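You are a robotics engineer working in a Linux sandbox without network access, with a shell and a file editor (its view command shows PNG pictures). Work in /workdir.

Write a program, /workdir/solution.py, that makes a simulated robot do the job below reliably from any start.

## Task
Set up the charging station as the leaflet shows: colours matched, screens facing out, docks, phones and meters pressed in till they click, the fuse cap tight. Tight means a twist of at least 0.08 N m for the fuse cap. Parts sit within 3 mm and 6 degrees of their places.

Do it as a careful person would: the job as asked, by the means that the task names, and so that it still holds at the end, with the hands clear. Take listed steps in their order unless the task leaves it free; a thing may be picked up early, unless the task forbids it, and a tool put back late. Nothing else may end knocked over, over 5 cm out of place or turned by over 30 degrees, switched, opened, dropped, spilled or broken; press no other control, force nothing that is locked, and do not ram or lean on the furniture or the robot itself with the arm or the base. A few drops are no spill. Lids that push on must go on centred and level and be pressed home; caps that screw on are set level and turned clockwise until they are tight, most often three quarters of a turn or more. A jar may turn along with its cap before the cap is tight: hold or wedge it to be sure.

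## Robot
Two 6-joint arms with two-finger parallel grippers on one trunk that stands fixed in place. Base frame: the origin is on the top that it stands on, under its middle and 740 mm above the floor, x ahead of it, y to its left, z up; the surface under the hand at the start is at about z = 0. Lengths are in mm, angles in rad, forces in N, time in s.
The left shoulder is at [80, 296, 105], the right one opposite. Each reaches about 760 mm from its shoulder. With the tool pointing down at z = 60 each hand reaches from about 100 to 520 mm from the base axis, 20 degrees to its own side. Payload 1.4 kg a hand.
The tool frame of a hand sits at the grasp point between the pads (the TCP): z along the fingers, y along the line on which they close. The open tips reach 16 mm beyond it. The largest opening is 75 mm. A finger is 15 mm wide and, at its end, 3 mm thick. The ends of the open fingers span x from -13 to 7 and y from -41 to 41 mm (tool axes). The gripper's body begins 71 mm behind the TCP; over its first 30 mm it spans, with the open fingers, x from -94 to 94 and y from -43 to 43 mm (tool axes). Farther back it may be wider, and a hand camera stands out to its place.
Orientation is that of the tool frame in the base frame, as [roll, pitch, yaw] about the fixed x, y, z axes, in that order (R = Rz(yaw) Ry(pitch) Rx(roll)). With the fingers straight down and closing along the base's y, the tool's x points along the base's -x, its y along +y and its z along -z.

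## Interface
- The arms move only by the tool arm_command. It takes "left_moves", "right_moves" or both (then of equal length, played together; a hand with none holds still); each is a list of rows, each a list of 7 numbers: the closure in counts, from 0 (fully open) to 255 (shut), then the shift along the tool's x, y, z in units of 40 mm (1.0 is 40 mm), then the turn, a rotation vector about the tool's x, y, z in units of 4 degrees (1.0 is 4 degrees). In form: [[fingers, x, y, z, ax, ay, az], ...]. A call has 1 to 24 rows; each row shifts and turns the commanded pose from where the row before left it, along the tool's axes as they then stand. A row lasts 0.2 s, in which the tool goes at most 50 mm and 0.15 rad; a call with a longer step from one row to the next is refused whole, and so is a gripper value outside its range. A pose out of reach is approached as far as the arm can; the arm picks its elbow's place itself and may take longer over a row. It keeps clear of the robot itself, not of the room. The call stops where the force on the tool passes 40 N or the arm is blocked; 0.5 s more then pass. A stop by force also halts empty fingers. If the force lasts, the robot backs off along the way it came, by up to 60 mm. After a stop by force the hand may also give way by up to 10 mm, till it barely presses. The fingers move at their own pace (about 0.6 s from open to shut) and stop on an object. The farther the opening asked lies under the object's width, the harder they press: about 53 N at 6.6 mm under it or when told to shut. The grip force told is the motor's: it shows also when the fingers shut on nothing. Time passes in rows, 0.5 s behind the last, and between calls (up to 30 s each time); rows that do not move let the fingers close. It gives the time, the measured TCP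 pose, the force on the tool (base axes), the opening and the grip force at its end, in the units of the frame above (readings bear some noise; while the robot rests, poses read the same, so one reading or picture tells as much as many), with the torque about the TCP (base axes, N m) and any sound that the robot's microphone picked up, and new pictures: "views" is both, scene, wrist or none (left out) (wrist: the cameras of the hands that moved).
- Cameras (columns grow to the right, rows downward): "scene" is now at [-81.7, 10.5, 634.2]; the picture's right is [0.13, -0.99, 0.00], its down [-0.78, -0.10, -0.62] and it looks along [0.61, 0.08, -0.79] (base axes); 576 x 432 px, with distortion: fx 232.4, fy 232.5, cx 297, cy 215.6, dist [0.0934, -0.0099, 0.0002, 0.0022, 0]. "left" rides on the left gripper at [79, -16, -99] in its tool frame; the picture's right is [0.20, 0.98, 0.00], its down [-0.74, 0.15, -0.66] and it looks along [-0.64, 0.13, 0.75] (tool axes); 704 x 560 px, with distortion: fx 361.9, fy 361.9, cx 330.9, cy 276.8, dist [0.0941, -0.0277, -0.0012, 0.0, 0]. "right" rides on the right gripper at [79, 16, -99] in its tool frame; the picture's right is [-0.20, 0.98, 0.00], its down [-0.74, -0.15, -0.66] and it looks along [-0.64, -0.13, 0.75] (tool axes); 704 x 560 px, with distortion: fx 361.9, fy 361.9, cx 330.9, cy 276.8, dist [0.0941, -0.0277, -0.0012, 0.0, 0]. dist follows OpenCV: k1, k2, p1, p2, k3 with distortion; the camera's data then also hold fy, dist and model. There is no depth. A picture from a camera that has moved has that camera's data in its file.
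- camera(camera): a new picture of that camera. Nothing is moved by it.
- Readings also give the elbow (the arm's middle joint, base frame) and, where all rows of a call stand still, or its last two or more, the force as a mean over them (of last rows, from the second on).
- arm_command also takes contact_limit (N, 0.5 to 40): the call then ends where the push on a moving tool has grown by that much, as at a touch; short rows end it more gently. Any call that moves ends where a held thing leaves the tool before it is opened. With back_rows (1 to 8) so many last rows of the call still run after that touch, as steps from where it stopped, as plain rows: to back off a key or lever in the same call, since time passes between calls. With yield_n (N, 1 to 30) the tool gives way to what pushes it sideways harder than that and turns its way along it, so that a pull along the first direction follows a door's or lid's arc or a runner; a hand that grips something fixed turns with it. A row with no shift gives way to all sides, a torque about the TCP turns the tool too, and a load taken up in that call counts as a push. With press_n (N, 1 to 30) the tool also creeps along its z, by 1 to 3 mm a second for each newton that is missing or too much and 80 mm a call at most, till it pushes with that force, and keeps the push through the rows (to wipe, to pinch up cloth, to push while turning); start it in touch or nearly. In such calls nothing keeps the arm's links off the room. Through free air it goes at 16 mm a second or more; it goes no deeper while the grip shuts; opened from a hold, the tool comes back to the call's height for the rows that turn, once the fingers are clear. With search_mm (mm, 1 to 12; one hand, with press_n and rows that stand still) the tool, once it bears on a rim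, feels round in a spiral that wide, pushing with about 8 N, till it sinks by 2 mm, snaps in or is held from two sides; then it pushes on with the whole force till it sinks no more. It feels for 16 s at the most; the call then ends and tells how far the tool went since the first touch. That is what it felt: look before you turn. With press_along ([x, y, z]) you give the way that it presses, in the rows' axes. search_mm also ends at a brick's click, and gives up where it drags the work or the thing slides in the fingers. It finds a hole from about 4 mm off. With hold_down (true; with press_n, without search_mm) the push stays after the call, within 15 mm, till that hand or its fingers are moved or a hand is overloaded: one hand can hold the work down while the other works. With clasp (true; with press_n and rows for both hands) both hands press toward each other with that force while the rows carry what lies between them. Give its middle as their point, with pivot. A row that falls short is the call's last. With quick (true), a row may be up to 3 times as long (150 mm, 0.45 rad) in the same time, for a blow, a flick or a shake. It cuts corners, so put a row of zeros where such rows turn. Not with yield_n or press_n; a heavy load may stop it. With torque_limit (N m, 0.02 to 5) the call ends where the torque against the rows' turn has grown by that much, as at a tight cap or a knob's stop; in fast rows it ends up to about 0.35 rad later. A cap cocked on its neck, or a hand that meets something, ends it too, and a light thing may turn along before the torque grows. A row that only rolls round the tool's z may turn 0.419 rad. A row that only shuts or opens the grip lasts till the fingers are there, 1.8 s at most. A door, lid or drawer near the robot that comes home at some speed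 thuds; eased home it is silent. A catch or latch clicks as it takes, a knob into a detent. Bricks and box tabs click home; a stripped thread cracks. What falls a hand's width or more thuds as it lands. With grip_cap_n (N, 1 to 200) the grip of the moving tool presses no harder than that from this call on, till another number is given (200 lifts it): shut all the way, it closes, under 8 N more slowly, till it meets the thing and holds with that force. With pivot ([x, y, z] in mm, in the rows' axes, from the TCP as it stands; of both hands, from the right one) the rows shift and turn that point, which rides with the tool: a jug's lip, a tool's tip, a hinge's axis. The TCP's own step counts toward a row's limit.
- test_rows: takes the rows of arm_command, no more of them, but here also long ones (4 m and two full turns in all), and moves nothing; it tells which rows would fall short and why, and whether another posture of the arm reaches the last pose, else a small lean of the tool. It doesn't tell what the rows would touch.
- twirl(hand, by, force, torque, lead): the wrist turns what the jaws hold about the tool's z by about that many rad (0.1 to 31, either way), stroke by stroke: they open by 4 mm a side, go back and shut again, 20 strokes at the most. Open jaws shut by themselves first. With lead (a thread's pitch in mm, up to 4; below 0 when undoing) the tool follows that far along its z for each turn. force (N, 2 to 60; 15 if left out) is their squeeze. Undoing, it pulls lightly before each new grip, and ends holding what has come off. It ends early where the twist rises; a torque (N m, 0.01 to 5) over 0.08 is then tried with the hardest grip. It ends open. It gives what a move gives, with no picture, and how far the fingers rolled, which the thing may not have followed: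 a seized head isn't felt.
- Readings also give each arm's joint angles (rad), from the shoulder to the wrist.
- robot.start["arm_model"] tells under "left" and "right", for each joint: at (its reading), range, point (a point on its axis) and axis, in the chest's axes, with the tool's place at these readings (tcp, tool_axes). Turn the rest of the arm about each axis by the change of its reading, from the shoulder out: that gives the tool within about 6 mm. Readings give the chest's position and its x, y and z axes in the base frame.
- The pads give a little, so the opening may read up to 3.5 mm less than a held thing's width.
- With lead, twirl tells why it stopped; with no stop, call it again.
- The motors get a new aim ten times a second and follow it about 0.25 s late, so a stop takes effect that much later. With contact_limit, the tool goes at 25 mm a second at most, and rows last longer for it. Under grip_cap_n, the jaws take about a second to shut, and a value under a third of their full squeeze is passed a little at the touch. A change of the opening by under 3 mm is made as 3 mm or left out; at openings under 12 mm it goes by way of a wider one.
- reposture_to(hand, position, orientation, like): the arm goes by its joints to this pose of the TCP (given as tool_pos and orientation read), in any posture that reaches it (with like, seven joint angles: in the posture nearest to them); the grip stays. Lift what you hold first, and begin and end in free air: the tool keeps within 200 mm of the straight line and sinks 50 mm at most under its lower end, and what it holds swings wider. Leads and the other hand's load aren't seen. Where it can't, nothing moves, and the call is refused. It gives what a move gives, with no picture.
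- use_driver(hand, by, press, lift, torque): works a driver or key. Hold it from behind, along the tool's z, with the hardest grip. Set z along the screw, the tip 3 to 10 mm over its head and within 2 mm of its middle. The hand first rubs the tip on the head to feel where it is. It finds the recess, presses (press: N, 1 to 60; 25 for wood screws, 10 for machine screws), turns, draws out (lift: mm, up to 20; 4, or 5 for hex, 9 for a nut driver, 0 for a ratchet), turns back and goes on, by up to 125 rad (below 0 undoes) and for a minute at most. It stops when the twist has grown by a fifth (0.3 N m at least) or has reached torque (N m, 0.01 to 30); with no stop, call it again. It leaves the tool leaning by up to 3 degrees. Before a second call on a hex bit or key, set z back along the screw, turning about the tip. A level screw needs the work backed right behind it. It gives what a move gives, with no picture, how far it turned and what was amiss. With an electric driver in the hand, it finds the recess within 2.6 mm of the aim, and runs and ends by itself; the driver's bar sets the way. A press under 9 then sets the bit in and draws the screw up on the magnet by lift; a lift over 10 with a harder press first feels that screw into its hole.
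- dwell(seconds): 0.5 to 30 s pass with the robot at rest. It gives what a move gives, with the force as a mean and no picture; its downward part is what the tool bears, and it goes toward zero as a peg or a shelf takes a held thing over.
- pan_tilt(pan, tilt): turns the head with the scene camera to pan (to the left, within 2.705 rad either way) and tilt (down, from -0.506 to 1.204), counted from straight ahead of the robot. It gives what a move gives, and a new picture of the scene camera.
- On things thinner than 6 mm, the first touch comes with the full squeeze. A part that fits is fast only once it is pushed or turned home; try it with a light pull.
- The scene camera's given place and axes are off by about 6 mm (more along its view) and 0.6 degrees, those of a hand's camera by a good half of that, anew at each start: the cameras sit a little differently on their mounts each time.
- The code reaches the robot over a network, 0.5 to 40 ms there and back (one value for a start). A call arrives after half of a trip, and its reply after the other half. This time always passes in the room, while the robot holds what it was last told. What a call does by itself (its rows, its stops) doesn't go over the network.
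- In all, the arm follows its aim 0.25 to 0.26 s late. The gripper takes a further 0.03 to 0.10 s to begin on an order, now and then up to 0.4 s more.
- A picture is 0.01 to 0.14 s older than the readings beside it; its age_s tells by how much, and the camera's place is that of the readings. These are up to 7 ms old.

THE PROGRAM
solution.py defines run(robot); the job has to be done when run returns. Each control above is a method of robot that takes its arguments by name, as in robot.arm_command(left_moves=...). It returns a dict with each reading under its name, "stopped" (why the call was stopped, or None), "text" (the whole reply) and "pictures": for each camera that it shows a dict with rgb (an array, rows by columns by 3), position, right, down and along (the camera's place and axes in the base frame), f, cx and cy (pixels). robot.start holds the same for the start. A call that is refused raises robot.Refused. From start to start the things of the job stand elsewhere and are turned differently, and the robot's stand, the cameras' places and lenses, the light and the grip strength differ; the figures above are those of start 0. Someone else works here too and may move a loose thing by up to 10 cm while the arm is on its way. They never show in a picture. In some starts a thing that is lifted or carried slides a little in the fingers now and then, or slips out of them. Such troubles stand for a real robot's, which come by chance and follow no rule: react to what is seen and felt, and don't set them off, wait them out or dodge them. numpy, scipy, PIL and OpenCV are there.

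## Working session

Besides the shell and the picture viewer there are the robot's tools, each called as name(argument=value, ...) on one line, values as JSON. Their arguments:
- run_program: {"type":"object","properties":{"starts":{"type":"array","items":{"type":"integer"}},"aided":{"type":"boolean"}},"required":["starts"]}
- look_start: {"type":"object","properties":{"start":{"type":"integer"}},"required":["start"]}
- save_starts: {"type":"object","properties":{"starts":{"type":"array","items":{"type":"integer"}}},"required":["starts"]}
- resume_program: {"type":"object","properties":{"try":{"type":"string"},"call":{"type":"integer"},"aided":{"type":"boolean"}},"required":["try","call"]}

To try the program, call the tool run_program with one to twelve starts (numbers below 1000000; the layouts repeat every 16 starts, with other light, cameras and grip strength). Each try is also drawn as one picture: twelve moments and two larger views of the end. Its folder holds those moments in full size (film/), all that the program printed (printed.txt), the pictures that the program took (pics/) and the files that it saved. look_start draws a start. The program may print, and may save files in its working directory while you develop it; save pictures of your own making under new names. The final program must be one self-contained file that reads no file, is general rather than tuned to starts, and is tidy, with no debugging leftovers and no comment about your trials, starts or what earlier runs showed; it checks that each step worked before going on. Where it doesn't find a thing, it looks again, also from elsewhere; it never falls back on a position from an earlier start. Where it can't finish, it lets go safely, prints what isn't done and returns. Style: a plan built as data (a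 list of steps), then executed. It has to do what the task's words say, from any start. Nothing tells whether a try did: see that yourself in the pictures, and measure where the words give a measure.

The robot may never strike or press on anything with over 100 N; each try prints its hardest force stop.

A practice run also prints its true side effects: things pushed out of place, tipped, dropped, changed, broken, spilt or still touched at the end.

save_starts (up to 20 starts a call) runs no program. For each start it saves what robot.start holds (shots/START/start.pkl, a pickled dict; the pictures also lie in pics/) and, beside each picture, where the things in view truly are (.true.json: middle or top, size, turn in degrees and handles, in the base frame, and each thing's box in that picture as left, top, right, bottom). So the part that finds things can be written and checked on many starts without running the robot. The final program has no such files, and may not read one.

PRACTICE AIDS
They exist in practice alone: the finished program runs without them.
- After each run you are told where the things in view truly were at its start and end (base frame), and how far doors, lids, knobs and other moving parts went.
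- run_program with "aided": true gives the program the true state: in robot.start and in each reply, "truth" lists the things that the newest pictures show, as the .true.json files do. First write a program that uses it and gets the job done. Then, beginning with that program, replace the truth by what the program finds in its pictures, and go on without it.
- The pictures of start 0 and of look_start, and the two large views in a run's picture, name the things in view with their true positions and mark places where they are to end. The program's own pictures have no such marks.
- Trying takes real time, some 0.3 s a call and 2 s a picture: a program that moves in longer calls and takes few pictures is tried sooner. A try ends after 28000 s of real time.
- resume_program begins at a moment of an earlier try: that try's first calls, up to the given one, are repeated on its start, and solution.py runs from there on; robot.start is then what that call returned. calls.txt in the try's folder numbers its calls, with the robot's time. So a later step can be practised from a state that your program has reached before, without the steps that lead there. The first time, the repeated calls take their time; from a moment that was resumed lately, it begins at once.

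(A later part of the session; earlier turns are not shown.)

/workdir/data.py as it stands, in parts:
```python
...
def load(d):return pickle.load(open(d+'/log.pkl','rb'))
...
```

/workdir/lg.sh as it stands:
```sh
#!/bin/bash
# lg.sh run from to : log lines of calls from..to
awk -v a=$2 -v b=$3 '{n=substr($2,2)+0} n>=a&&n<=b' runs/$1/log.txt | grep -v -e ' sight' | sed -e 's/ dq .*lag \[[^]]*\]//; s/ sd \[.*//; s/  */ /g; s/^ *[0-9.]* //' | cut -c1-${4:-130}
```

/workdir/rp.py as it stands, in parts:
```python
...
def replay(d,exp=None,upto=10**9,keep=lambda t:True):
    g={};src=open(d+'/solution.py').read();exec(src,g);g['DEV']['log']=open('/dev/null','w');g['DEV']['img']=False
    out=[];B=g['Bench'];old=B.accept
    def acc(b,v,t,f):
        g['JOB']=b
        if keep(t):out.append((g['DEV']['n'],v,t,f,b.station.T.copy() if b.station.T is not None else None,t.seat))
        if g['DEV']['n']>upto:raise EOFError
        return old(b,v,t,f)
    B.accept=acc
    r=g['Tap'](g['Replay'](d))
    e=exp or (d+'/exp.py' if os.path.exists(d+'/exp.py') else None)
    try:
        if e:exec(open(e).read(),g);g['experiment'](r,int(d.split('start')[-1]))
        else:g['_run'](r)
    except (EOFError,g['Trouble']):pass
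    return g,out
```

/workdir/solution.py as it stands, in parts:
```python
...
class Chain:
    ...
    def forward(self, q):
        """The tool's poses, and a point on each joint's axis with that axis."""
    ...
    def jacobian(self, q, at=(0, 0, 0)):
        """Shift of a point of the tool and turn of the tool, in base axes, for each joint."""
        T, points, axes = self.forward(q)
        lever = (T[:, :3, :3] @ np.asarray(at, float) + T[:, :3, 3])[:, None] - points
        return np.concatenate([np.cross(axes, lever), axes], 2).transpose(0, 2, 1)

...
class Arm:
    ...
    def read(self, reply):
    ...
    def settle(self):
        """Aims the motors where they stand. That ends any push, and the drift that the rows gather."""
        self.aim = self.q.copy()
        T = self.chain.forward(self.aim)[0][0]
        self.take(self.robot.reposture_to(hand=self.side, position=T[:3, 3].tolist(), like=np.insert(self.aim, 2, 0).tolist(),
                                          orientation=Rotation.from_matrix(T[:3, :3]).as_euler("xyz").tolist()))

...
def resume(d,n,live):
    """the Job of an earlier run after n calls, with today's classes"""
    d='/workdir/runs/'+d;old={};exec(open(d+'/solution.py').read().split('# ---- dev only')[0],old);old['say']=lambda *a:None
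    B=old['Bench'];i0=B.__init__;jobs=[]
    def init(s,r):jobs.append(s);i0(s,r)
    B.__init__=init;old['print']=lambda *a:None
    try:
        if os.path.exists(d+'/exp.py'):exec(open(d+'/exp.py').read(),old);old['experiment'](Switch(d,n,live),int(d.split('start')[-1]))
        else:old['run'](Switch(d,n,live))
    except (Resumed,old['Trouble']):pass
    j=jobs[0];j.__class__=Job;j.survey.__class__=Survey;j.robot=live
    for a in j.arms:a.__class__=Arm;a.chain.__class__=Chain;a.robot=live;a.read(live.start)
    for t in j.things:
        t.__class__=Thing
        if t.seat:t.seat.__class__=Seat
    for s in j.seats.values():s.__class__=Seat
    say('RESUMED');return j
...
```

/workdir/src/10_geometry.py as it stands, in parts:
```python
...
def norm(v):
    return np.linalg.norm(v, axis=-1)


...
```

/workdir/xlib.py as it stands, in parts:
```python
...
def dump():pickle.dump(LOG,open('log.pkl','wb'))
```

View /workdir/start0/pics/000_scene.png

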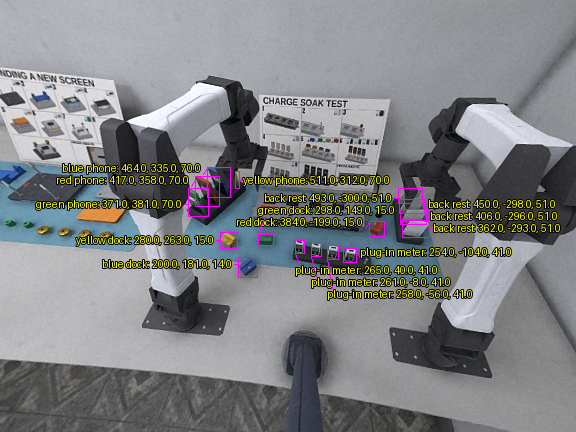

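```bash
cd /workdir && ./lg.sh 019_start6 501 534 170 | head -90; grep -h -A1 "move" runs/019_start1/log.txt | grep move | awk '{n=substr($2,2)+0} n>=342&&n<=410' | cut -c1-170 | sed 's/  */ /g' | head -40
```

```text
#501 fingers 51.1 51.3 0.0
#501 STEP the green phone
#501 ROUTE green phone [283.66 324.24 8.78] 18 [('left', 't32 z102 w58', array([448.61, 55.02]))]
#503 move l 1.0 err [-0.86 -0.92 2.29] 
#503 fit station ok 175 0.87 [ 1.36 3.14 -1.97 0.34 0.33 0.19]
#503 fit phone rack ok 44 1.00 [-0.24 0.1 0.6 0.22 0.19 -0.76]
#503 fit red phone ok 104 1.00 [ 1.01 -0.24 -0.5 -0.71 -0.61 0.19]
#503 fit yellow phone ok 57 1.00 [ 0.13 0.14 0.36 -0.15 -0.65 0.34]
#503 fit blue phone ok 75 1.00 [ 1.14 -0.25 -0.41 -0.49 0.04 -0.01]
#503 fit green phone ok 316 1.00 [-0.87 -0.74 -0.19 0.03 -0. -0.02]
#504 move l 0.3 err [-0.41 0.65 3.06] 
#504 fit station ok 179 0.93 [ 0.79 1.69 -0.35 0.09 0.26 0.05]
#504 fit green phone ok 404 0.99 [-0.33 -0.24 -0.48 -0.18 0.6 -0.56]
#505 move l 0.2 err [-0.16 -0.64 -3.24] 
#506 move l 0.2 err [ 0.14 -0.23 2.97] 
#507 fingers 0 57.5 57.2
#508 move l 0.15 err [-7.75 -0.48 -7.1 ] 
#508 held True 488 0.87 [-0.32 0.91 0.42 0.39 0.05 0.15]
#508 fit station ok 186 0.93 [ 0.96 1.54 -0.11 0.15 0.22 0.07]
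#509 move l 0.3 err [-7. -0.63 -7.34] 
#511 move l 0.7 err [-5.22 3.04 -6.37] 
#511 held True 488 0.83 [ 0.26 0.23 -0.45 0.11 0.34 -0.65]
#511 fit station ok 90 0.99 [-0.36 -0.75 -0.51 -0.07 0.04 0.06]
#511 fit green dock NO 11 0.91 [-0.09 -0.22 0.22 0.45 -0.16 0.35]
#511 miss [-16.35 5.6 20.92 1.34 1.5 -0.4 ] depth 6.4 F [-2.4 1.9 -3.5]
#513 move l 0.2 err [-5.41 2.14 -7.52] 
#514 move l 0.1 err [ -7.17 4.22 -10.32] 
#514 held True 458 0.85 [ 0.13 -0.02 -0.04 -0.02 -0.03 0.16]
#514 fit station ok 99 1.00 [-1. -0.63 0.46 -0.05 0.02 0.03]
#514 fit green dock NO 13 1.00 [ 0.2 -0.04 -0.21 -0.36 0.17 0.29]
#514 miss [-6.14 4.65 2.36 1.35 1.84 0.03] depth 6.4 F [ 2.7 -3. 0.4]
#515 move l 0.1 err [ -5.9 3.98 -10.31] 
#515 held True 475 0.83 [ 0.17 -0.05 -0.02 -0.04 -0.09 0.24]
#515 fit station ok 97 1.00 [-0.19 -0.63 0.23 -0.08 -0.03 0.02]
#515 fit green dock NO 13 1.00 [ 0.48 0.17 -0.67 -0.07 0.39 0.66]
#515 miss [-5.91 4.31 2.8 1.22 1.68 0.25] depth 6.4 F [-0.6 0. -3.3]
#522 lower [-6.45 4.08 -6.83] F [-1.5 2.4 -0.7]
#522 held True 430 0.85 [-0.16 0.01 0.04 0.01 0.07 -0.14]
#522 fit station ok 115 1.00 [-0.44 -0.08 -0.45 0.01 0.07 0.06]
#522 fit green dock NO 16 0.94 [ 0.06 -0.03 -0.4 -0.56 -0.04 0.69]
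#522 miss [-6.38 3.85 0.19 1.32 1.95 0.04] depth 6.4 F [-1.5 2.4 -0.7]
#523 move l 0.1 err [-6.27 3.89 -0.01] 
#524 press [-0. -0. -6.] [-7.67 3.75 -2.86] F [ 1.3 -0.7 11.2] 
#525 press [ -0. -0. -10.] [-8.49 3.41 -3.37] F [-1.4 0.1 12.7] 
#526 press [ -0. -0. -14.] [-9.93 3.78 -4.01] F [-0.8 0.7 19.7] 
#527 press [ -0. -0. -18.] [-12.5 5.23 -6.99] F [-1.6 1.7 21.1] 
#528 press [ -0. -0. -22.] [-13.48 5.95 -11.86] F [ 0. 0.1 25.6] 
#529 press [ -0. -0. -26.] [-14.45 6.18 -12.95] F [-1.6 0.9 29.9] 
#530 press [ -0. -0. -30.] [-16.35 6.45 -14.99] F [-0.5 0.1 34.4] 
#531 TEXT arm_command stopped in row 1 (left hand): the arm was blocked; the commanded pose is now the measured one ['stops so far: 1', 'stopped in row 1 (left hand): the
#531 press [ -0. -0. -34.] [-8.45 2.59 -2.21] F [-1. 0.6 3.4] stopped in row 1 (left hand): the arm was blocked; the commanded pose is now the measured one
#532 press [-0. -0. -0.] [-7.64 2.56 -1.77] F [-3. 2. 2.] 
#532 held True 427 0.85 [-0.02 -0.06 0.02 -0.04 -0. 0.1 ]
#532 fit station ok 130 0.89 [-1.64 -1.34 -1.26 0.07 0.29 -0.3 ]
#532 fit green dock NO 15 0.87 [ 0.13 -0.01 -0.35 -0.36 -0.06 0.2 ]
#532 miss [-6.23 3.77 -0.44 0.07 0.88 0.57] depth 6.4 F [-3. 2. 2.]
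#533 fingers 69.5 69.4 0.1
#534 move l 0.25 err [ -2.68 1.41 -14.26] 
#534 fit station ok 61 1.00 [-0.04 -0.47 0.11 0.03 -0.05 -0. ]
#534 fit green phone ok 385 0.74 [-3.57 3.13 0.33 -0.1 -2.18 1.19]
#534 STEP the red phone
#534 ROUTE red phone [332.59 340.1 8.07] 17 [('left', 't28 z102 w58', array([446.41, 211.28]))]
 587.3 #342 move l 0.25 err [-1.08 1.75 -3.27] dq [-0. 5. 5. 1. -0. -1.] lag [ 0. -25. -19. 13. 0. 2.] 
 609.1 #344 move l 1.0 err [-1.32 0.43 2.03] dq [ -5. -13. 2. 3. -7. -0.] lag [ -0. -8. 11. -17. -5. -11.] 
 611.1 #345 move l 0.3 err [-3.45 -0.33 -6.18] dq [-1. 7. 12. -0. -6. 2.] lag [ -5. 14. -26. -13. -7. -13.] 
 612.4 #346 move l 0.2 err [-1.21 1.12 2.15] dq [ -1. -12. 2. 4. 4. 0.] lag [ 7. -9. 11. -17. 9. -11.] 
 613.4 #347 move l 0.2 err [-1.23 -0.37 -4.91] dq [-0. 13. 3. -0. -3. 1.] lag [ -1. 7. -17. -13. -10. -2.] 
 616.8 #349 move l 0.15 err [-6.54 0.98 -5.55] dq [-0. 1. 13. 8. 0. -0.] lag [ -0. -21. -26. 5. -1. 0.] 
 618.1 #350 move l 0.3 err [-6. 0.89 -4.17] dq [-0. -4. 13. 7. -0. -0.] lag [ 1. -17. -27. 6. -0. 1.] 
 622.7 #352 move l 0.7 err [-2.88 2.63 -7.46] dq [ -4. 8. 9. 5. -11. -5.] lag [ 10. 12. -22. 9. 24. 16.] 
 624.9 #354 move l 0.2 err [ -5.4 2.23 -11.17] dq [ 2. 6. 25. -1. -4. 4.] lag [ -8. 14. -12. -12. -9. -15.] 
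 626.3 #355 move l 0.1 err [-4.97 2.76 -6.51] dq [ 2. 4. 12. 9. -3. 2.] lag [ -7. -25. 2. -22. 18. -13.] 
 627.6 #356 move l 0.1 err [-3.19 0.93 -2.86] dq [ 2. 1. 6. 5. -2. -0.] lag [ -8. -22. -19. -18. 17. 0.] 
 632.9 #360 move l 0.1 err [-0.63 -0.16 1.86] dq [ 2. -1. -6. 7. 1. -0.] lag [ -7. -20. 20. -20. -14. 11.] 
 637.8 #364 move l 0.25 err [-0.78 1.22 -4.71] dq [-0. 5. 8. 0. 1. 3.] lag [ 6. -25. 6. 13. 12. 8.] 
 641.9 #366 move l 1.0 err [-1.29 -0.44 -0.41] dq [ 0. -2. 3. 2. -3. -1.] lag [ -6. -18. 11. -15. -10. -10.] 
 643.8 #367 move l 0.3 err [-1.05 1.06 -2.66] dq [ 0. 3. 6. -1. 6. 2.] lag [ -0. 18. 8. -12. 7. -13.] 
 644.9 #368 move l 0.2 err [-1.44 0.23 -1.23] dq [-0. 1. 1. 5. -0. -1.] lag [ -0. -0. 12. -18. -13. -10.] 
 645.8 #369 move l 0.2 err [-0.74 0.21 0.13] dq [-0. -2. 1. 2. 0. -1.] lag [ 1. -19. 0. -15. -1. 0.] 
 649.2 #371 move l 0.15 err [-7.42 0.87 -5.81] dq [ 0. 0. 16. 6. 0. 0.] lag [ -2. -21. -30. 8. -1. -0.] 
 650.7 #372 move l 0.3 err [-6.75 0.74 -7.45] dq [ 0. 6. 17. 3. 0. 0.] lag [ -1. 14. -30. 10. -0. -1.] 
 653.8 #374 move l 0.7 err [-4.82 3.78 -5.98] dq [-3. 13. -1. 17. -3. -4.] lag [ 9. 7. -12. -4. 16. 15.] 
 656.3 #376 move l 0.2 err [-5.84 1.49 -7.68] dq [ 0. 9. 11. 6. -7. -5.] lag [ -6. 11. 2. -19. -6. -6.] 
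 657.6 #377 move l 0.1 err [-5.05 1.92 -7.1 ] dq [ 0. 14. 2. 12. -2. 2.] lag [ -1. -34. 11. -26. 15. 9.] 
 659.1 #378 move l 0.1 err [-1.84 0.6 -3.01] dq [ 0. 6. 1. 4. -1. 0.] lag [ -1. -26. -0. -17. 14. 2.] 
 663.2 #381 move l 0.1 err [-0.23 -0.02 0.56] dq [ 1. -2. 1. 0. 0. -1.] lag [ 0. -19. 13. -13. -13. 13.] 
 669.3 #385 move l 0.25 err [-0.14 0.03 -1.71] dq [-0. 2. 3. -0. -1. -0.] lag [ 1. 18. -16. 14. 1. 1.] 
 672.5 #387 move l 1.0 err [ 0.37 -0.33 -1.67] dq [-2. 6. -3. 2. -5. 3.] lag [ -4. -27. 16. -15. -8. -14.] 
 674.4 #388 move l 0.3 err [0. 0.93 0.1 ] dq [-1. 4. -7. 8. 3. 1.] lag [ 7. -25. 21. -21. 10. -12.] 
 675.4 #389 move l 0.2 err [-0.47 0.37 0.14] dq [-1. 0. -2. 4. -0. 2.] lag [ 0. -1. 15. -17. -13. -13.] 
 678.8 #391 move l 0.15 err [-6.55 0.72 -7.93] dq [-0. 7. 16. 3. 0. 0.] lag [ 3. 14. -30. 11. -0. -1.] 
 680.3 #392 move l 0.3 err [-6.28 0.85 -7.06] dq [-0. 9. 10. 8. 1. 0.] lag [ -1. 11. -23. 6. -2. -1.] 
 684.8 #394 move l 0.7 err [-2.51 1.14 -5.23] dq [-0. 12. 1. 4. -6. -0.] lag [ 6. 9. -15. -18. 19. 11.] 
 686.9 #396 move l 0.2 err [-1.73 3.57 -5.42] dq [-1. 14. -0. 9. 0. -2.] lag [ 1. -34. 14. -22. 0. 13.] 
 688.2 #397 move l 0.1 err [-2.19 4.43 -5.56] dq [-1. 9. 7. 6. 1. -2.] lag [ 1. -29. 7. -19. -0. 13.] 
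 689.5 #398 move l 0.1 err [-3.82 1.83 -4.87] dq [ 1. 7. 6. 4. -6. 0.] lag [ -8. -28. -19. -17. -7. 11.] 
 697.6 #405 move l 0.1 err [0. 0.42 2.3 ] dq [ 1. -1. -8. 9. 2. 0.] lag [ 1. -20. 22. -22. -16. 0.] 
 704.3 #410 move l 0.25 err [-0.6 0.91 -2.24] dq [-0. -1. 10. -3. -0. -1.] lag [ 2. 22. -23. 17. 1. 3.] 
```

```bash
cd /workdir && ./lg.sh 019_start9 884 898 150 | grep -v -e 'fit station' ; echo; ./lg.sh 019_start10 796 810 150 | grep -v -e 'fit station'; echo;  ./lg.sh 019_start5 506 519 150 | grep -v -e 'fit station'
```

```text
#885 lower [ 0.06 0.2 -2.59] F [-0.6 0.9 1.9]
#885 held True 68 0.74 [ 0.26 -0.31 -0.06 0.08 -0.28 0.3 ]
#885 miss [ 0.53 -0.08 6.7 0.64 0.16 0.06] depth 8.5 F [-0.6 0.9 1.9]
#886 press [ 0. 0. -2.] [ 0.65 1.94 -4.7 ] F [ 1.1 -1.3 4. ] 
#886 held True 63 0.71 [ 0.05 -0.19 -0.05 -0.44 0.14 -0.06]
#886 miss [ 0.3 -0.07 1.85 0.38 0.56 -0.03] depth 8.5 F [ 1.1 -1.3 4. ]
#887 move l 0.1 err [ 0.55 -0.22 2.26] 
#888 press [-0. -0. -6.] [-0.45 0.33 -0.25] F [-0.7 -0.4 7.8] 
#889 press [ -0. -0. -10.] [-0.69 0.56 -0.87] F [ 0.3 0.2 16.3] 
#890 press [ -0. -0. -14.] [-2.36 1.56 -2.61] F [ 0.4 -0.2 19.5] 
#891 press [ -0. -0. -18.] [-4.21 2.51 -4.84] F [ 0.4 -1.2 22.3] 
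#892 press [ -0. -0. -22.] [ -5.37 3.13 -10.03] F [ 1.4 -0.3 27.4] 
#893 press [ -0. -0. -26.] [ -6.4 3.39 -11.64] F [ 2.1 -0.5 30.8] 
#894 TEXT arm_command stopped in row 3 (left hand): the arm was blocked (hand on something outside); the commanded pose is now the measured one ['stop
#894 press [ -0. -0. -30.] [-1.26 -0.46 -1.25] F [-1.4 1.7 3.4] stopped in row 3 (left hand): the arm was blocked (hand on something outside); the com
#895 TEXT arm_command stopped in row 7 (left hand): the arm was blocked (hand on something outside); the commanded pose is now the measured one ['stop
#895 press [ -0. -0. -34.] [-0.97 -0.46 -1.32] F [-0.4 0.6 4.1] stopped in row 7 (left hand): the arm was blocked (hand on something outside); the com
#896 TEXT arm_command None ['heard: snap', 'stops so far: 2']
#896 press [-0. -0. -0.] [-1.01 -0.24 -0.95] F [-6.4 0.9 -0.2] 
#896 held True 59 0.71 [-0.03 0.07 0.07 0.43 0.02 0.19]
#896 miss [ 0.18 -0.03 0.51 0.19 -0.25 0.26] depth 8.5 F [-6.4 0.9 -0.2]
#897 fingers 39.0 39.1 0.0
#898 move l 0.25 err [-5.66 3.29 -9. ] 
#898 fit yellow dock ok 87 0.89 [ 0.22 -0.01 0.45 0.7 -0.29 0.02]
#898 STEP the green dock

#796 move l 0.1 err [-0.99 -0.63 -7.57] 
#796 held True 109 0.73 [ 0.32 0.25 0.2 1.01 -0.76 -0.12]
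#796 miss [ 0.03 0.52 7.48 1.45 -0.23 -0.17] depth 8.5 F [ 5.1 -2.9 1.2]
#797 move l 0.1 err [-1.07 0.45 -7.43] 
#797 held True 108 0.77 [-0.01 0.19 0.01 -0.02 0.18 0.19]
#797 miss [-0.4 1.09 7.72 0.47 0.51 0.13] depth 8.5 F [ 1.9 -1.8 -0.9]
#800 lower [-0.82 -0.04 -2.3 ] F [-1.4 1.5 1. ]
#800 held True 102 0.73 [-0.11 -0.33 0.02 0.26 0.05 -0.4 ]
#800 miss [-0.37 -0.07 7.08 0.56 0.75 -0.3 ] depth 8.5 F [-1.4 1.5 1. ]
#801 press [ 0. 0. -2.] [ 1.42 0.71 -3.04] F [-1.2 0.4 0.4] 
#801 held False 93 0.70 [ 0.06 -0.27 -0.08 -0.11 0.07 0.1 ]
#801 miss [ 0.14 -0.26 3.91 0.62 0.79 -0.01] depth 8.5 F [-1.2 0.4 0.4]
#802 move l 0.1 err [ 0.06 -0.67 2.39] 
#803 press [-0. -0. -6.] [-0.65 0.69 -0.68] F [ 2.4 -1.2 12.6] 
#804 press [ -0. -0. -10.] [-0.69 1.5 -1.63] F [ 1.2 -1. 14.5] 
#805 press [ -0. -0. -14.] [-1.91 2.8 -3.23] F [-0.9 -0.2 19.7] 
#806 TEXT arm_command stopped in row 3 (left hand): the arm was blocked; the commanded pose is now the measured one ['stops so far: 1', 'stopped in ro
#806 press [ -0. -0. -18.] [-0.21 -0.14 0.85] F [ 0.2 -0.5 2.8] stopped in row 3 (left hand): the arm was blocked; the commanded pose is now the measu
#807 TEXT arm_command stopped in row 6 (left hand): the arm was blocked; the commanded pose is now the measured one ['heard: snap', 'stops so far: 2',
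#807 press [ -0. -0. -22.] [-0.19 -0.01 -1.58] F [ 1.6 -2.1 3.6] stopped in row 6 (left hand): the arm was blocked; the commanded pose is now the meas
#808 press [-0. -0. -0.] [ 0.28 -0.22 -0.54] F [-4.3 2.2 -0.1] 
#808 held False 72 0.62 [ 0.2 0.14 -0.02 0.6 -0.11 -0.06]
#808 miss [ 0.3 -0.59 0.63 -0.45 -0.29 0.27] depth 8.5 F [-4.3 2.2 -0.1]
#809 fingers 39.2 39.1 0.0
#810 move l 0.25 err [ -4.97 4.32 -12.29] 
#810 fit blue dock ok 85 0.89 [ 0. -0.12 0.6 0.66 0.76 -0.44]
#810 STEP the green phone
#810 ROUTE green phone [284.58 301.81 8.59] -7 [('left', 't40 z74 w58', array([455.07, -44.28]))]

#507 move l 0.2 err [-1.36 1.51 -1.94] 
#508 move l 0.1 err [-1.03 0.73 -1.96] 
#508 held True 145 0.83 [-0.56 -0.26 0.22 -0.26 -1.11 -0.11]
#508 miss [-1.65 0.35 13.78 -0.29 -0.92 0.07] depth 8.5 F [-0.3 0.8 0.4]
#511 lower [ 0.07 0.65 -0.91] F [-0.9 -0.6 1.7]
#511 held True 102 0.83 [ 0.13 -0.04 -2.28 -0.03 -0.81 -0.07]
#511 miss [ 0.74 0.77 5.38 0.26 -2.04 0.23] depth 8.5 F [-0.9 -0.6 1.7]
#512 move l 0.1 err [0.54 0.16 0.48] 
#513 press [-0. -0. -6.] [-0.66 0.24 -1.76] F [ 0.7 -0.4 7.3] 
#514 press [ -0. -0. -10.] [-1.62 0.77 -3.53] F [ 0.6 -0.8 14.5] 
#515 press [ -0. -0. -14.] [-2.47 2.2 -5.63] F [-1. 1.3 16.7] 
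#516 TEXT arm_command None ['heard: snap']
#516 press [ -0. -0. -18.] [-3.62 3.81 -8.15] F [ 0.9 0.3 20.8] 
#517 TEXT arm_command None ['heard: pop']
#517 press [-0. -0. -0.] [0.66 0.69 1.59] F [-1.9 4.1 -0.9] 
#517 held True 97 0.80 [ 0.05 -0.14 -0.1 -0.07 -0.72 -0.26]
#517 miss [ 0.25 -0.02 1.79 -0.21 -1.3 -0.09] depth 8.5 F [-1.9 4.1 -0.9]
#518 fingers 51.1 51.3 0.1
#519 move l 0.25 err [-2.39 0.28 -6.65] 
#519 fit blue dock ok 84 0.80 [0.44 0.14 1.34 0.2 0.08 0.18]
#519 STEP the green phone
#519 ROUTE green phone [384.58 299.84 8.52] -2 [('left', 't36 z88 w58', array([451.19, 1.01]))]
```

```bash
cd /workdir && cat > an1.py <<'E'
import sys,pickle,numpy as np
def go(d):
    g={};exec(open(d+'/solution.py').read(),g);g['DEV']['log']=open('/dev/null','w');g['DEV']['img']=False;g['print']=lambda *a:None
    A=g['Arm'];P=[];M=[];op=A.press;of=A.follow;osend=A.send
    def send(a,aims,*x,**k):
        a._last=aims[-1];a._q0=a.q.copy();return osend(a,aims,*x,**k)
    def press(a,true,forces,**k):
        r=op(a,true,forces,**k);f=np.reshape(forces,(-1,3))[-1]
        P.append(dict(n=g['DEV']['n'],kind=a.held.kind,f=f,stop=r,aim=a._last.copy(),q=a.q.copy(),q0=a._q0,force=a.force.copy(),T=a.chain.forward(np.array([a._last,a.q,a._q0]))[0]));return r
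    def follow(a,path,pace=1,**k):
        r=of(a,path,pace,**k);want=np.reshape(path,(-1,6))[-1]
        M.append(dict(n=g['DEV']['n'],kind=a.held.kind if a.held else None,pace=pace,stop=r,dq=a.angles-want,J=a.chain.jacobian(want,g['apply'](a.in_hand,a.held.middle) if a.held else g['PINCH'])[0],lag=a.aim-a.q));return r
    A.press=press;A.follow=follow;A.send=send
    try:g['_run'](g['Tap'](g['Replay'](d)))
    except Exception as e:print(d,repr(e)[:80])
    pickle.dump((P,M),open(d+'/an1.pkl','wb'))
for d in sys.argv[1:]:go('runs/'+d)
E
(python an1.py 019_start1 019_start6 019_start9 &  python an1.py 019_start5 019_start10 019_start0; wait) 2>&1 | tail
```

```text
runs/019_start1 TypeError("go.<locals>.<lambda>() got an unexpected keyword argument 'file'")
runs/019_start6 TypeError("go.<locals>.<lambda>() got an unexpected keyword argument 'file'")
runs/019_start9 TypeError("go.<locals>.<lambda>() got an unexpected keyword argument 'file'")
runs/019_start5 TypeError("go.<locals>.<lambda>() got an unexpected keyword argument 'file'")
runs/019_start10 TypeError("go.<locals>.<lambda>() got an unexpected keyword argument 'file'")
runs/019_start0 TypeError("go.<locals>.<lambda>() got an unexpected keyword argument 'file'")
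```

```bash
cd /workdir && sed -i "s/g\['print'\]=lambda \*a:None/g['print']=lambda *a,**k:None/" an1.py && (python an1.py 019_start1 019_start6 019_start9 &  python an1.py 019_start5 019_start10 019_start0; wait) 2>&1 | tail
cat > an2.py <<'E'
import pickle,glob,numpy as np
from scipy.spatial.transform import Rotation
np.set_printoptions(precision=2,suppress=True,linewidth=200)
K=np.array([78,78,78,10,10,10.]);rows=[];ph=[]
for f in sorted(glob.glob('runs/019*/an1.pkl')):
    P,M=pickle.load(open(f,'rb'))
    for p in P:
        if -p['f'][2]>=22 or p['stop']:
            T=p['T'];print(f[9:16],p['n'],p['kind'],'%.0f'%-p['f'][2],'STOP' if p['stop'] else '',((p['aim']-p['q0'])*1000).round(),'%.0f mm'%np.linalg.norm(T[0][:3,3]-T[2][:3,3]),'%.2f rad'%Rotation.from_matrix(T[0][:3,:3].T@T[2][:3,:3]).magnitude(),p['force'].round())
    ph+=[m for m in M if m['kind']=='phone' and not m['stop'] and m['pace']>.12]
A=np.array([-m['J'][2]/1000/K for m in ph]);D=np.array([m['dq'] for m in ph])
print(len(ph),[(A[:,j]@D[:,j])/(A[:,j]@A[:,j]) for j in (1,2,3)],D.mean(0)*1000,A.mean(0)*1000)
E
python an2.py | cut -c1-140
```

```text
Still running in the background as job /tmp/bash_jobs.1000/dbb3a85fc972 (pid 5016).
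```

```bash
cd /workdir && ./lg.sh 019_start6 472 501 170 | grep -v -e 'fit station'; grep -n "held thing" runs/019_start6/log.txt | cut -c1-400
```

```text
#472 move l 0.25 err [-1.13 1.22 -3.58] 
#472 fit green dock ok 85 0.84 [ 0.5 -0.1 0.11 -0.48 0.13 1.21]
#472 STEP the blue dock
#474 move l 1.0 err [-1.58 -0.45 0.97] 
#474 fit blue dock ok 116 1.00 [ 0.52 1.28 0.8 0.36 1.41 36.87]
#474 ROUTE blue dock [202.19 242.6 1.75] -143 [('left', 't32 z24 w40', array([176.99, -26.55])), ('right', 't32 z24 w40', array([439.27, -23.19]))]
#476 move l 1.0 err [ 0.25 -0.7 1.29] 
#476 fit blue dock ok 174 0.99 [ 0.22 -0.56 0.18 1.22 1.2 0.55]
#477 move l 0.3 err [-1.57 -0.03 -2.22] 
#477 fit blue dock ok 191 0.80 [ 0.33 -0.38 0.75 0.98 1.18 -0.37]
#478 move l 0.2 err [ 0.77 -1.06 1.58] 
#479 move l 0.2 err [-2.71 2.04 -3.33] 
#480 fingers 0 39.8 58.1
#481 move l 0.15 err [-0.82 0.83 0.37] 
#481 held True 148 0.88 [-0.04 0.52 0.66 2.75 0.46 -1.09]
#482 move l 0.3 err [-1.1 0.99 1.09] 
#485 move l 0.7 err [-0.14 1.27 -3.8 ] 
#485 held True 146 0.89 [ 0.65 0.1 0.04 -0.42 -1.78 0.45]
#485 miss [ 1.98 0.64 18.79 -0.15 -2.16 0.42] depth 0.0 F [-1.5 1.3 -0.3]
#486 move l 0.2 err [ 0.15 2.32 -3.37] 
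#487 move l 0.2 err [ 0.26 -0.63 -0.2 ] 
#488 lower [-0.39 0.64 0.74] F [-1.1 2.4 4. ]
#489 fingers 51.4 51.7 0.1
#490 move l 0.25 err [-0.36 0.81 -0.19] 
#490 fit blue dock ok 168 0.99 [-0.36 0.48 0.57 -0.11 0.15 0.2 ]
#490 ROUTE blue dock [176.66 -26.28 1.32] 40 [('left', 't20 z24 w40', array([439.19, -23.15]))]
#493 move l 1.0 err [-0.36 -0.35 -1.82] 
#493 fit blue dock ok 138 0.90 [ 0.07 0.31 0.36 0.07 0.44 -0.18]
#494 move l 0.3 err [-0.36 -1.09 -2.44] 
#494 fit blue dock ok 164 0.87 [ 0.04 0.42 -0.19 0.03 -0.09 0.03]
#495 move l 0.2 err [ 0.43 -0.25 0.13] 
#496 fingers 0 39.1 57.8
#497 move l 0.15 err [-0.16 1.46 -0.43] 
#497 held True 138 0.81 [-1.19 0.19 0.85 0.36 0.26 -0.3 ]
#498 move l 0.3 err [-0.3 1.11 0.3 ] 
#500 TEXT arm_command stopped in row 4 (left hand): the held thing left the tool; the commanded pose is now the measured one ['stopped in row 4 (left hand): the held thin
#500 TROUBLE the blue dock slipped out of the hand
#500 LOST blue dock [200.01 -56.23 104.15]
#501 fingers 51.1 51.3 0.0
#501 STEP the green phone
#501 ROUTE green phone [283.66 324.24 8.78] 18 [('left', 't32 z102 w58', array([448.61, 55.02]))]
820: 881.2 #500    TEXT arm_command stopped in row 4 (left hand): the held thing left the tool; the commanded pose is now the measured one ['stopped in row 4 (left hand): the held thing left the tool; the commanded pose is now the measured one']
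```

```bash
cd /workdir; cat /tmp/bash_jobs.1000/dbb3a85fc972/stdout; ls -la runs/019*/an1.pkl; ps aux | grep an1 | head -3 | cut -c1-150; free -m | head -2
```

```text
runs/019_start6 ValueError('matmul: Input operand 0 does not have enough dimensions (has 0, gufu
start0/ 891 dock 14 STOP [ -2. 138.  71. 156.  92.  -9.] 127 mm 0.37 rad [-1. -1.  3.]
start0/ 892 dock 18 STOP [ -2. 176.  92. 203. 122. -13.] 162 mm 0.48 rad [ 0.  1. -0.]
start0/ 921 dock 22  [ -2. 153. 105.  89. 122.  -0.] 109 mm 0.37 rad [-0. -0. 28.]
start0/ 946 dock 22  [ -1. 168. 116. 167. -98.   4.] 134 mm 0.46 rad [-1.  1. 28.]
start1/ 574 meter 22  [  -5.  175.  114.  173. -157.    6.] 148 mm 0.48 rad [ 0.  1. 26.]
start1/ 598 meter 22  [ -4. 159. 104. 129. -77.  -1.] 116 mm 0.40 rad [-0.  2. 27.]
start1/ 642 meter 22  [ -1. 137. 112. 135. -64.  -1.] 109 mm 0.39 rad [ 0.  1. 27.]
start10 806 dock 18 STOP [ -1. 160.  95. 180. 121.  -2.] 146 mm 0.45 rad [ 0. -0.  3.]
start10 807 dock 22 STOP [ -2. 193. 125. 225. 155.  -7.] 180 mm 0.56 rad [ 2. -2.  4.]
start10 1285 meter 22  [ -2. 153. 106. 158. -95.   3.] 124 mm 0.43 rad [ 0.  1. 28.]
start10 1313 meter 22  [ -4. 128. 120. 171. -88. -16.] 120 mm 0.43 rad [-0.  0. 26.]
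start10 1314 meter 26  [  -4.  145.  140.  203. -101.  -16.] 138 mm 0.50 rad [ 2.  1. 30.]
start5/ 490 dock 22  [ -4. 144. 104. 159. -65.   1.] 121 mm 0.41 rad [ 2.  0. 25.]
start5/ 491 dock 26  [ -3. 165. 121. 186. -75.   1.] 138 mm 0.48 rad [ 4. -5. 30.]
start5/ 1001 meter 22  [ -1. 108. 122. 188. -53.   2.] 116 mm 0.42 rad [ 1. -1. 28.]
start6/ 386 dock 22  [  1. 117. 111. 181. -37.   3.] 116 mm 0.41 rad [ 1. -1. 24.]
start6/ 424 dock 22  [ -0. 123. 105. 173. -49.   1.] 115 mm 0.40 rad [-1. -0. 24.]
start6/ 468 dock 22  [ -4. 136. 102. 157. -67.  -2.] 117 mm 0.40 rad [-0. -1. 25.]
start6/ 469 dock 26  [ -4. 150. 122. 182. -77.  -1.] 133 mm 0.46 rad [ 3. -1. 27.]
start6/ 528 phone 22  [ -1. 146. 107. 174. -73.   1.] 115 mm 0.43 rad [ 0.  0. 26.]
start6/ 529 phone 26  [ -1. 157. 128. 206. -86.   1.] 129 mm 0.50 rad [-2.  1. 30.]
start6/ 530 phone 30  [ -1. 180. 145. 240. -98.  -2.] 146 mm 0.57 rad [-0.  0. 34.]
start6/ 531 phone 34 STOP [  -1.  206.  158.  275. -109.   -9.] 161 mm 0.65 rad [-1.  1.  3.]
start9/ 892 dock 22  [ -4. 155. 105. 128. 112.  -1.] 123 mm 0.40 rad [ 1. -0. 27.]
start9/ 893 dock 26  [ -4. 169. 123. 149. 131.  -1.] 138 mm 0.46 rad [ 2. -0. 31.]
start9/ 894 dock 30 STOP [ -4. 193. 137. 174. 149.  -2.] 155 mm 0.52 rad [-1.  2.  3.]
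start9/ 895 dock 34 STOP [ -4. 239. 163. 209. 175.  -6.] 186 mm 0.63 rad [-0.  1.  4.]
start9/ 925 dock 22  [  -1.  162.  118.  218. -124.    2.] 155 mm 0.51 rad [ 1. -2. 26.]
start9/ 926 dock 26 STOP [  -1.  180.  137.  256. -143.    2.] 175 mm 0.59 rad [-1.  1.  3.]
start9/ 1010 phone 22  [ -1. 147. 105. 145. -52.   2.] 104 mm 0.40 rad [-2.  1. 26.]
start9/ 1011 phone 26  [ -3. 160. 125. 171. -62.   1.] 118 mm 0.46 rad [-1.  2. 32.]
start9/ 1012 phone 30 STOP [  1. 184. 142. 200. -67.  -1.] 133 mm 0.53 rad [-0. -1.  2.]
start9/ 1013 phone 34 STOP [  3. 224. 176. 233. -81.  -2.] 159 mm 0.64 rad [-0. -1.  4.]
36 [np.float64(1.7877267509482744), np.float64(1.8890755629936853), np.float64(1.226629550352505)] [-0.13  8.89  7.82  9.86 -2.62  0.06] [ 0
-rw-r--r-- 1 agent agent 407035 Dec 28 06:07 runs/019_start0/an1.pkl
-rw-r--r-- 1 agent agent 212668 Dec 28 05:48 runs/019_start1/an1.pkl
-rw-r--r-- 1 agent agent 345560 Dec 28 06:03 runs/019_start10/an1.pkl
-rw-r--r-- 1 agent agent 361926 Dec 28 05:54 runs/019_start5/an1.pkl
-rw-r--r-- 1 agent agent 171176 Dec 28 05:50 runs/019_start6/an1.pkl
-rw-r--r-- 1 agent agent 330998 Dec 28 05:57 runs/019_start9/an1.pkl
agent     5279  0.0  0.0   4320  2648 ?        S    06:07   0:00 grep an1
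               total        used        free      shared  buff/cache   available
Mem:            3984         333        3040          13         846        3650
```

```bash
cd /workdir && for s in 0 1 5 6 9 10; do grep -h "TEXT" runs/019_start$s/log.txt | grep -v -e 'torque grew' -e 'None \[' | sed -e 's/the commanded pose is now the measured one.*//' | cut -c1-170 | sed "s/^/$s /"; done; ./lg.sh 019_start0 880 895 150 | grep -v -e 'fit station'; ls runs/019_start6/dbg | awk '{n=$1+0} n>=497&&n<=504'
```

```text
0 1506.6 #891    TEXT arm_command stopped in row 3 (right hand): the arm was blocked; 
0 1508.8 #892    TEXT arm_command stopped in row 6 (right hand): the arm was blocked; 
1  584.6 #340    TEXT arm_command stopped in row 4 (left hand): the force on the tool passed its limit at 40 N (the readings are from after the stop); 
6  881.2 #500    TEXT arm_command stopped in row 4 (left hand): the held thing left the tool; 
6  922.8 #531    TEXT arm_command stopped in row 1 (left hand): the arm was blocked; 
9 1663.2 #894    TEXT arm_command stopped in row 3 (left hand): the arm was blocked (hand on something outside); 
9 1665.0 #895    TEXT arm_command stopped in row 7 (left hand): the arm was blocked (hand on something outside); 
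9 1712.4 #926    TEXT arm_command stopped in row 3 (left hand): the arm was blocked; 
9 1843.7 #1012    TEXT arm_command stopped in row 3 (left hand): the arm was blocked; 
9 1845.4 #1013    TEXT arm_command stopped in row 7 (left hand): the force on the tool passed its limit at 43 N (the readings are from after the stop); 
10 1591.1 #806    TEXT arm_command stopped in row 3 (left hand): the arm was blocked; 
10 1593.3 #807    TEXT arm_command stopped in row 6 (left hand): the arm was blocked; 
#880 move r 0.1 err [-0.49 -1.31 0.14] 
#880 held True 119 0.82 [-0.33 -0.76 0.17 0.13 0.33 0.11]
#880 miss [ 1.34 -3.38 16.46 -0.06 0.32 -0.03] depth 8.5 F [-3.9 -2.9 -0.7]
#886 lower [-0.09 0.42 -0.24] F [-4.5 -4. 1.2]
#886 held True 87 0.71 [ 0.19 0.33 0.08 0.12 -0.29 -0.64]
#886 miss [0.21 0.75 8.75 0.67 0.98 0.02] depth 8.5 F [-4.5 -4. 1.2]
#887 press [ 0. 0. -2.] [ 2.55 -3.81 -5.92] F [-0.2 -0.5 2.7] 
#887 held True 67 0.73 [ 0.2 -0.2 -0.05 0.02 -0.62 -0.68]
#887 miss [ 0.11 -0.9 2.73 0.08 0.72 -0.83] depth 8.5 F [-0.2 -0.5 2.7]
#888 move r 0.1 err [-0.68 0.23 2.83] 
#889 press [-0. -0. -6.] [-1.97 -0.26 -0.38] F [ 2. 1. 12.2] 
#890 press [ -0. -0. -10.] [-2.79 -1.34 -1.6 ] F [-0.1 -0.9 13.4] 
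#891 TEXT arm_command stopped in row 3 (right hand): the arm was blocked; the commanded pose is now the measured one ['stops so far: 1', 'stopped in r
#891 press [ -0. -0. -14.] [-1.06 0.09 1.39] F [-1.3 -1.2 2.7] stopped in row 3 (right hand): the arm was blocked; the commanded pose is now the measu
#892 TEXT arm_command stopped in row 6 (right hand): the arm was blocked; the commanded pose is now the measured one ['heard: snap', 'stops so far: 2'
#892 press [ -0. -0. -18.] [-1.73 -0.17 0.25] F [ 0.1 1.3 -0.2] stopped in row 6 (right hand): the arm was blocked; the commanded pose is now the meas
#893 press [-0. -0. -0.] [-0.26 -0.64 0.67] F [-2.2 -0.5 1.5] 
#893 held False 61 0.67 [ 0.56 1.78 -0.19 0.04 -0.69 0.44]
#893 miss [-0.05 -0.68 1.15 -0.17 -0.02 -0.32] depth 8.5 F [-2.2 -0.5 1.5]
#894 fingers 39.2 39.1 0.1
#895 move r 0.25 err [ -2.9 -3.33 -16.07] 
#895 fit red dock ok 73 0.84 [-0.03 -0.07 0.97 0.8 -0.46 0.58]
#895 STEP the yellow dock
0497.jpg
0503.jpg
0504.jpg
```

```bash
cd /workdir && cat > an3.py <<'E'
import pickle,glob,numpy as np
np.set_printoptions(precision=2,suppress=True,linewidth=200)
st=pickle.load(open('runs/019_start0/tape.pkl','rb'));print(np.array(st['arm_model']['left']['range']).T)
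for f in sorted(glob.glob('runs/019*/an1.pkl')):
    P,M=pickle.load(open(f,'rb'))
    for p in P:
        if -p['f'][2]>=22 or p['stop']:
            T=p['T'];print(f[9:16],p['n'],p['kind'],'%.0f'%-p['f'][2],'STOP' if p['stop'] else '    ',p['aim'],T[0][:3,3].round(),(T[0][:3,3]-T[2][:3,3]).round())
E
python an3.py | cut -c1-140
```

```text
[[-2.58 -1.54  0.    0.03 -1.54  0.03 -2.06]
 [ 3.02  2.06  0.    3.05  1.54  3.11  2.06]]
start0/ 891 dock 14 STOP [ 0.77  1.12  0.83  0.98  1.17 -0.52] [400.  95. -54.] [ -35.  -57. -108.]
start0/ 892 dock 18 STOP [ 0.77  1.15  0.85  1.02  1.19 -0.52] [387.  78. -76.] [ -48.  -76. -135.]
start0/ 921 dock 22      [ 0.38  0.75  1.47  1.16  1.17 -1.15] [383. 142. -33.] [-56.  45. -81.]
start0/ 946 dock 22      [0.71 0.81 1.43 1.05 1.82 0.65] [353.  71. -50.] [-82.  50. -93.]
start1/ 574 meter 22      [1.01 0.88 1.25 1.08 1.99 0.9 ] [312.  37. -46.] [ -66.  -63. -117.]
start1/ 598 meter 22      [0.84 0.71 1.42 1.1  1.82 0.78] [321. -26. -15.] [-58. -47. -89.]
start1/ 642 meter 22      [0.7  0.46 1.77 0.95 1.79 0.66] [312. -98.  -4.] [-66. -43. -75.]
start10 806 dock 18 STOP [ 0.72  1.07  0.99  1.03  1.16 -0.74] [392. -44. -68.] [ -50.   71. -118.]
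start10 807 dock 22 STOP [ 0.72  1.1   1.01  1.07  1.18 -0.74] [378. -27. -86.] [ -64.   91. -141.]
start10 1285 meter 22      [0.88 0.66 1.54 1.   1.89 0.76] [315. -29. -20.] [-64. -54. -91.]
start10 1313 meter 22      [0.74 0.39 1.9  0.84 1.84 0.6 ] [ 302. -105.   -9.] [-75. -52. -78.]
start10 1314 meter 26      [0.74 0.41 1.92 0.88 1.83 0.6 ] [ 287. -116.  -17.] [-89. -62. -85.]
start5/ 490 dock 22      [0.71 0.76 1.43 1.01 1.78 0.63] [359.  56. -36.] [-71.  48. -85.]
start5/ 491 dock 26      [0.71 0.78 1.45 1.04 1.77 0.63] [346.  65. -46.] [-84.  57. -94.]
start5/ 1001 meter 22      [0.48 0.12 2.2  0.76 1.75 0.38] [286. 198.   2.] [-87.  35. -67.]
start6/ 386 dock 22      [0.27 0.31 2.05 0.73 1.67 0.27] [337. 228. -17.] [-91.  19. -68.]
start6/ 424 dock 22      [0.47 0.42 1.9  0.78 1.73 0.45] [347. 162. -18.] [-82.  33. -73.]
start6/ 468 dock 22      [0.64 0.59 1.67 0.88 1.78 0.61] [356.  94. -27.] [-73.  42. -81.]
start6/ 469 dock 26      [0.64 0.61 1.69 0.9  1.77 0.61] [342. 102. -37.] [-87.  50. -88.]
start6/ 528 phone 22      [0.64 0.56 1.35 1.2  1.81 0.59] [377.  84.  62.] [-60.  30. -93.]
start6/ 529 phone 26      [0.64 0.58 1.37 1.23 1.8  0.59] [364.  91.  50.] [ -74.   37. -100.]
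start6/ 530 phone 30      [0.64 0.61 1.39 1.27 1.78 0.59] [351.  98.  40.] [ -86.   45. -109.]
start6/ 531 phone 34 STOP [0.64 0.63 1.41 1.3  1.77 0.59] [337. 106.  32.] [ -99.   51. -116.]
start9/ 892 dock 22      [ 0.52  0.72  1.53  0.98  1.22 -0.98] [378.  91. -42.] [-59.  57. -92.]
start9/ 893 dock 26      [ 0.52  0.74  1.55  1.    1.24 -0.98] [366. 102. -53.] [-70.  67. -98.]
start9/ 894 dock 30 STOP [ 0.52  0.77  1.57  1.02  1.26 -0.98] [353. 113. -64.] [ -81.   78. -107.]
start9/ 895 dock 34 STOP [ 0.52  0.79  1.59  1.04  1.28 -0.98] [341. 123. -73.] [ -98.   93. -128.]
start9/ 925 dock 22      [0.86 0.79 1.47 0.89 1.93 0.73] [345.  17. -57.] [ -83.   67. -113.]
start9/ 926 dock 26 STOP [0.86 0.81 1.5  0.92 1.91 0.73] [328.  31. -70.] [ -99.   80. -120.]
start9/ 1010 phone 22      [0.51 0.5  1.42 1.21 1.76 0.47] [381. 132.  67.] [-56.  22. -85.]
start9/ 1011 phone 26      [0.51 0.53 1.44 1.23 1.75 0.47] [368. 137.  56.] [-68.  28. -92.]
start9/ 1012 phone 30 STOP [0.51 0.55 1.46 1.26 1.74 0.47] [356. 142.  46.] [ -81.   32. -101.]
start9/ 1013 phone 34 STOP [0.51 0.57 1.48 1.29 1.73 0.47] [343. 147.  38.] [ -97.   38. -121.]
```

```bash
cd /workdir
cat > snap.py <<'E'
import pickle
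_MY=('Job','Bench','Worker','Handler','Arm','Chain','Survey','Thing','Seat','Shape','Solid','Grip')
def snap_dump(job,path):
    class P(pickle.Pickler):
        def persistent_id(s,o):
            if isinstance(o,type) and o.__name__ in _MY:return o.__name__
            if o is job.robot:return 'robot'
            if type(o) is dict and 'pictures' in o:return 'reply'
    with open(path,'wb') as f:P(f).dump(job)
def snap_load(path,ns,robot=None):
    class U(pickle.Unpickler):
        def persistent_load(s,k):return robot if k=='robot' else ({**robot.start,'pictures':{}} if robot else {}) if k=='reply' else ns[k]
    return U(open(path,'rb')).load()
E
cat > mksnap.py <<'E'
import sys,os
from snap import *
def go(d,ns):
    g={};exec(open(d+'/solution.py').read(),g);g['DEV']['log']=open('/dev/null','w');g['DEV']['img']=False;g['print']=lambda *a,**k:None
    os.makedirs(d+'/snap',exist_ok=True);old=g['Handler'].route
    def route(j,*a):
        n=g['DEV']['n'];snap_dump(j,d+'/snap/%d.pkl'%n)
        if n>=ns:raise EOFError
        return old(j,*a)
    g['Handler'].route=route
    try:g['_run'](g['Tap'](g['Replay'](d)))
    except EOFError:pass
for a in sys.argv[1:]:d,n=a.split(':');go('runs/'+d,int(n))
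E
(python mksnap.py 019_start1:341 019_start6:160 & python mksnap.py 019_start5:425; wait); ls runs/019_start{1,5,6}/snap | tr '\n' ' '; ./lg.sh 019_start1 313 342 170 | grep -v -e 'fit station' | cut -c1-170; ./lg.sh 019_start5 409 427 170 | grep -e ROUTE -e 'fit red' -e TROU
```

```text
runs/019_start1/snap: 13.pkl 130.pkl 157.pkl 178.pkl 197.pkl 220.pkl 244.pkl 274.pkl 289.pkl 31.pkl 315.pkl 329.pkl 342.pkl 35.pkl  runs/019_start5/snap: 13.pkl 130.pkl 297.pkl 318.pkl 339.pkl 34.pkl 366.pkl 387.pkl 411.pkl 427.pkl  runs/019_start6/snap: 13.pkl 130.pkl 162.pkl 33.pkl #313 move l 0.25 err [-0.81 1.05 -5.7 ] 
#313 fit green dock ok 84 0.83 [ 0.91 0.02 0.01 -0.27 0.11 0.46]
#313 STEP the blue dock
#315 move l 1.0 err [-1.13 0.62 0.39] 
#315 fit blue dock ok 110 0.98 [ 2.4 -0.17 0.01 1. -0.5 3.11]
#315 ROUTE blue dock [209.46 82.37 1.26] -27 [('left', 't24 z24 w40', array([ 179.14, -120.61])), ('right', 't28 z24 w40', array([ 442.79, -116.88]))]
#317 move l 1.0 err [-0.34 0.48 1.73] 
#317 fit blue dock ok 147 0.98 [ 0.15 0.32 0.42 1. -2.88 0.26]
#318 move l 0.3 err [ 0.03 0.67 -1.97] 
#318 fit blue dock ok 166 0.89 [-0.32 -0.17 0.29 0.77 -2. 0.27]
#319 move l 0.2 err [ 0.1 -0.41 1.92] 
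#320 move l 0.2 err [-1.15 0.73 -2.4 ] 
#321 fingers 0 39.2 52.3
#322 move l 0.15 err [-0.68 1.49 1.47] 
#322 held True 143 0.76 [-0.78 0.22 1.09 0.58 -2.27 -0.35]
#324 move l 0.7 err [ 0.25 0.57 -3.2 ] 
#324 held True 144 0.72 [ 0.71 0.17 -0.27 0.11 -1.76 0.4 ]
#324 miss [ 0.61 2.03 18.62 0.68 -1.72 0.15] depth 0.0 F [-0.8 4.7 -0.3]
#325 move l 0.2 err [-0.72 0.63 -3.28] 
#326 move l 0.2 err [-0.19 2.28 -2.7 ] 
#327 lower [-0.48 2.85 1.74] F [0. 1.5 4.1]
#328 fingers 51.2 51.3 0.0
#329 move l 0.25 err [-0.25 1.28 -1.51] 
#329 fit blue dock ok 139 0.96 [-0.15 2.35 0.89 -0.17 -0.01 0.25]
#329 ROUTE blue dock [ 179.35 -118.59 1.47] 0 [('left', 't24 z24 w40', array([299.35, -16.05])), ('right', 't4 z24 w40', array([ 179.35, -331.05])), ('right', 't24 z24 w4
#331 move l 1.0 err [-0.46 -0.37 -3.07] 
#331 fit blue dock ok 147 0.95 [-0.24 0.36 0.3 -0.14 0.61 0.08]
#332 move l 0.3 err [-0.64 0.69 -1.24] 
#332 fit blue dock ok 163 0.80 [ 0.32 0.04 -0.19 -0.14 -0.09 0.26]
#333 move l 0.2 err [-0.9 0.62 -0.79] 
#334 fingers 0 39.2 53.4
#335 move l 0.15 err [-0.23 1.63 -1.51] 
#335 held True 145 0.72 [ 0. 0.03 0.85 -0.18 -1.84 -0.4 ]
#336 move l 0.3 err [-0.46 2.56 -4.62] 
#338 move l 0.7 err [-1.4 0.78 -2.49] 
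#338 held True 143 0.80 [-0.55 0.16 0.25 0.33 1.34 0.18]
#338 miss [ 0.26 -0.03 20.25 0.21 1.67 0.35] depth 0.0 F [ 2.9 -4.1 -0.4]
#339 move l 0.2 err [ 0.48 0.6 -0.44] 
#340 TEXT arm_command stopped in row 4 (left hand): the force on the tool passed its limit at 40 N (the readings are from after the stop); the commanded pose is now the m
#340 lower [-0.34 2.01 1.45] F [ 0.6 -0.7 0.5]
#341 fingers 51.2 51.3 0.0
#342 move l 0.25 err [-1.08 1.75 -3.27] 
#342 fit blue dock ok 145 0.97 [ 2.55 1.34 0.29 -0.02 0.34 -2.05]
#342 TROUBLE no grip was found for the blue dock
#342 TROUBLE no grip was found for the blue dock
#342 TROUBLE no grip was found for the blue dock
#342 TROUBLE no grip was found for the blue dock
#342 STEP the green phone
#342 ROUTE green phone [361.87 263.05 8.13] -1 [('left', 't36 z74 w58', array([451.42, -39.27]))]
#411 fit red dock ok 121 1.00 [ 0.56 -2.04 -1.34 0.3 -0.24 24.45]
#411 ROUTE red dock [156.96 2.17 0.34] 174 [('right', 't20 z24 w40', array([299.66, 61.09])), ('left', 't32 z24 w40', array([442.27, 157.63]))]
#413 fit red dock ok 154 0.86 [ 2.41 -0.17 1.75 -0.31 0.11 0.21]
#414 fit red dock ok 173 0.83 [ 0.73 -1.11 0.47 -0.27 -0.14 -0.02]
#427 fit red dock ok 157 0.89 [ 0.37 -0.96 1.14 -0.36 0.27 1.65]
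#427 TROUBLE no grip was found for the red dock
#427 TROUBLE no grip was found for the red dock
#427 TROUBLE no grip was found for the red dock
#427 TROUBLE no grip was found for the red dock
```

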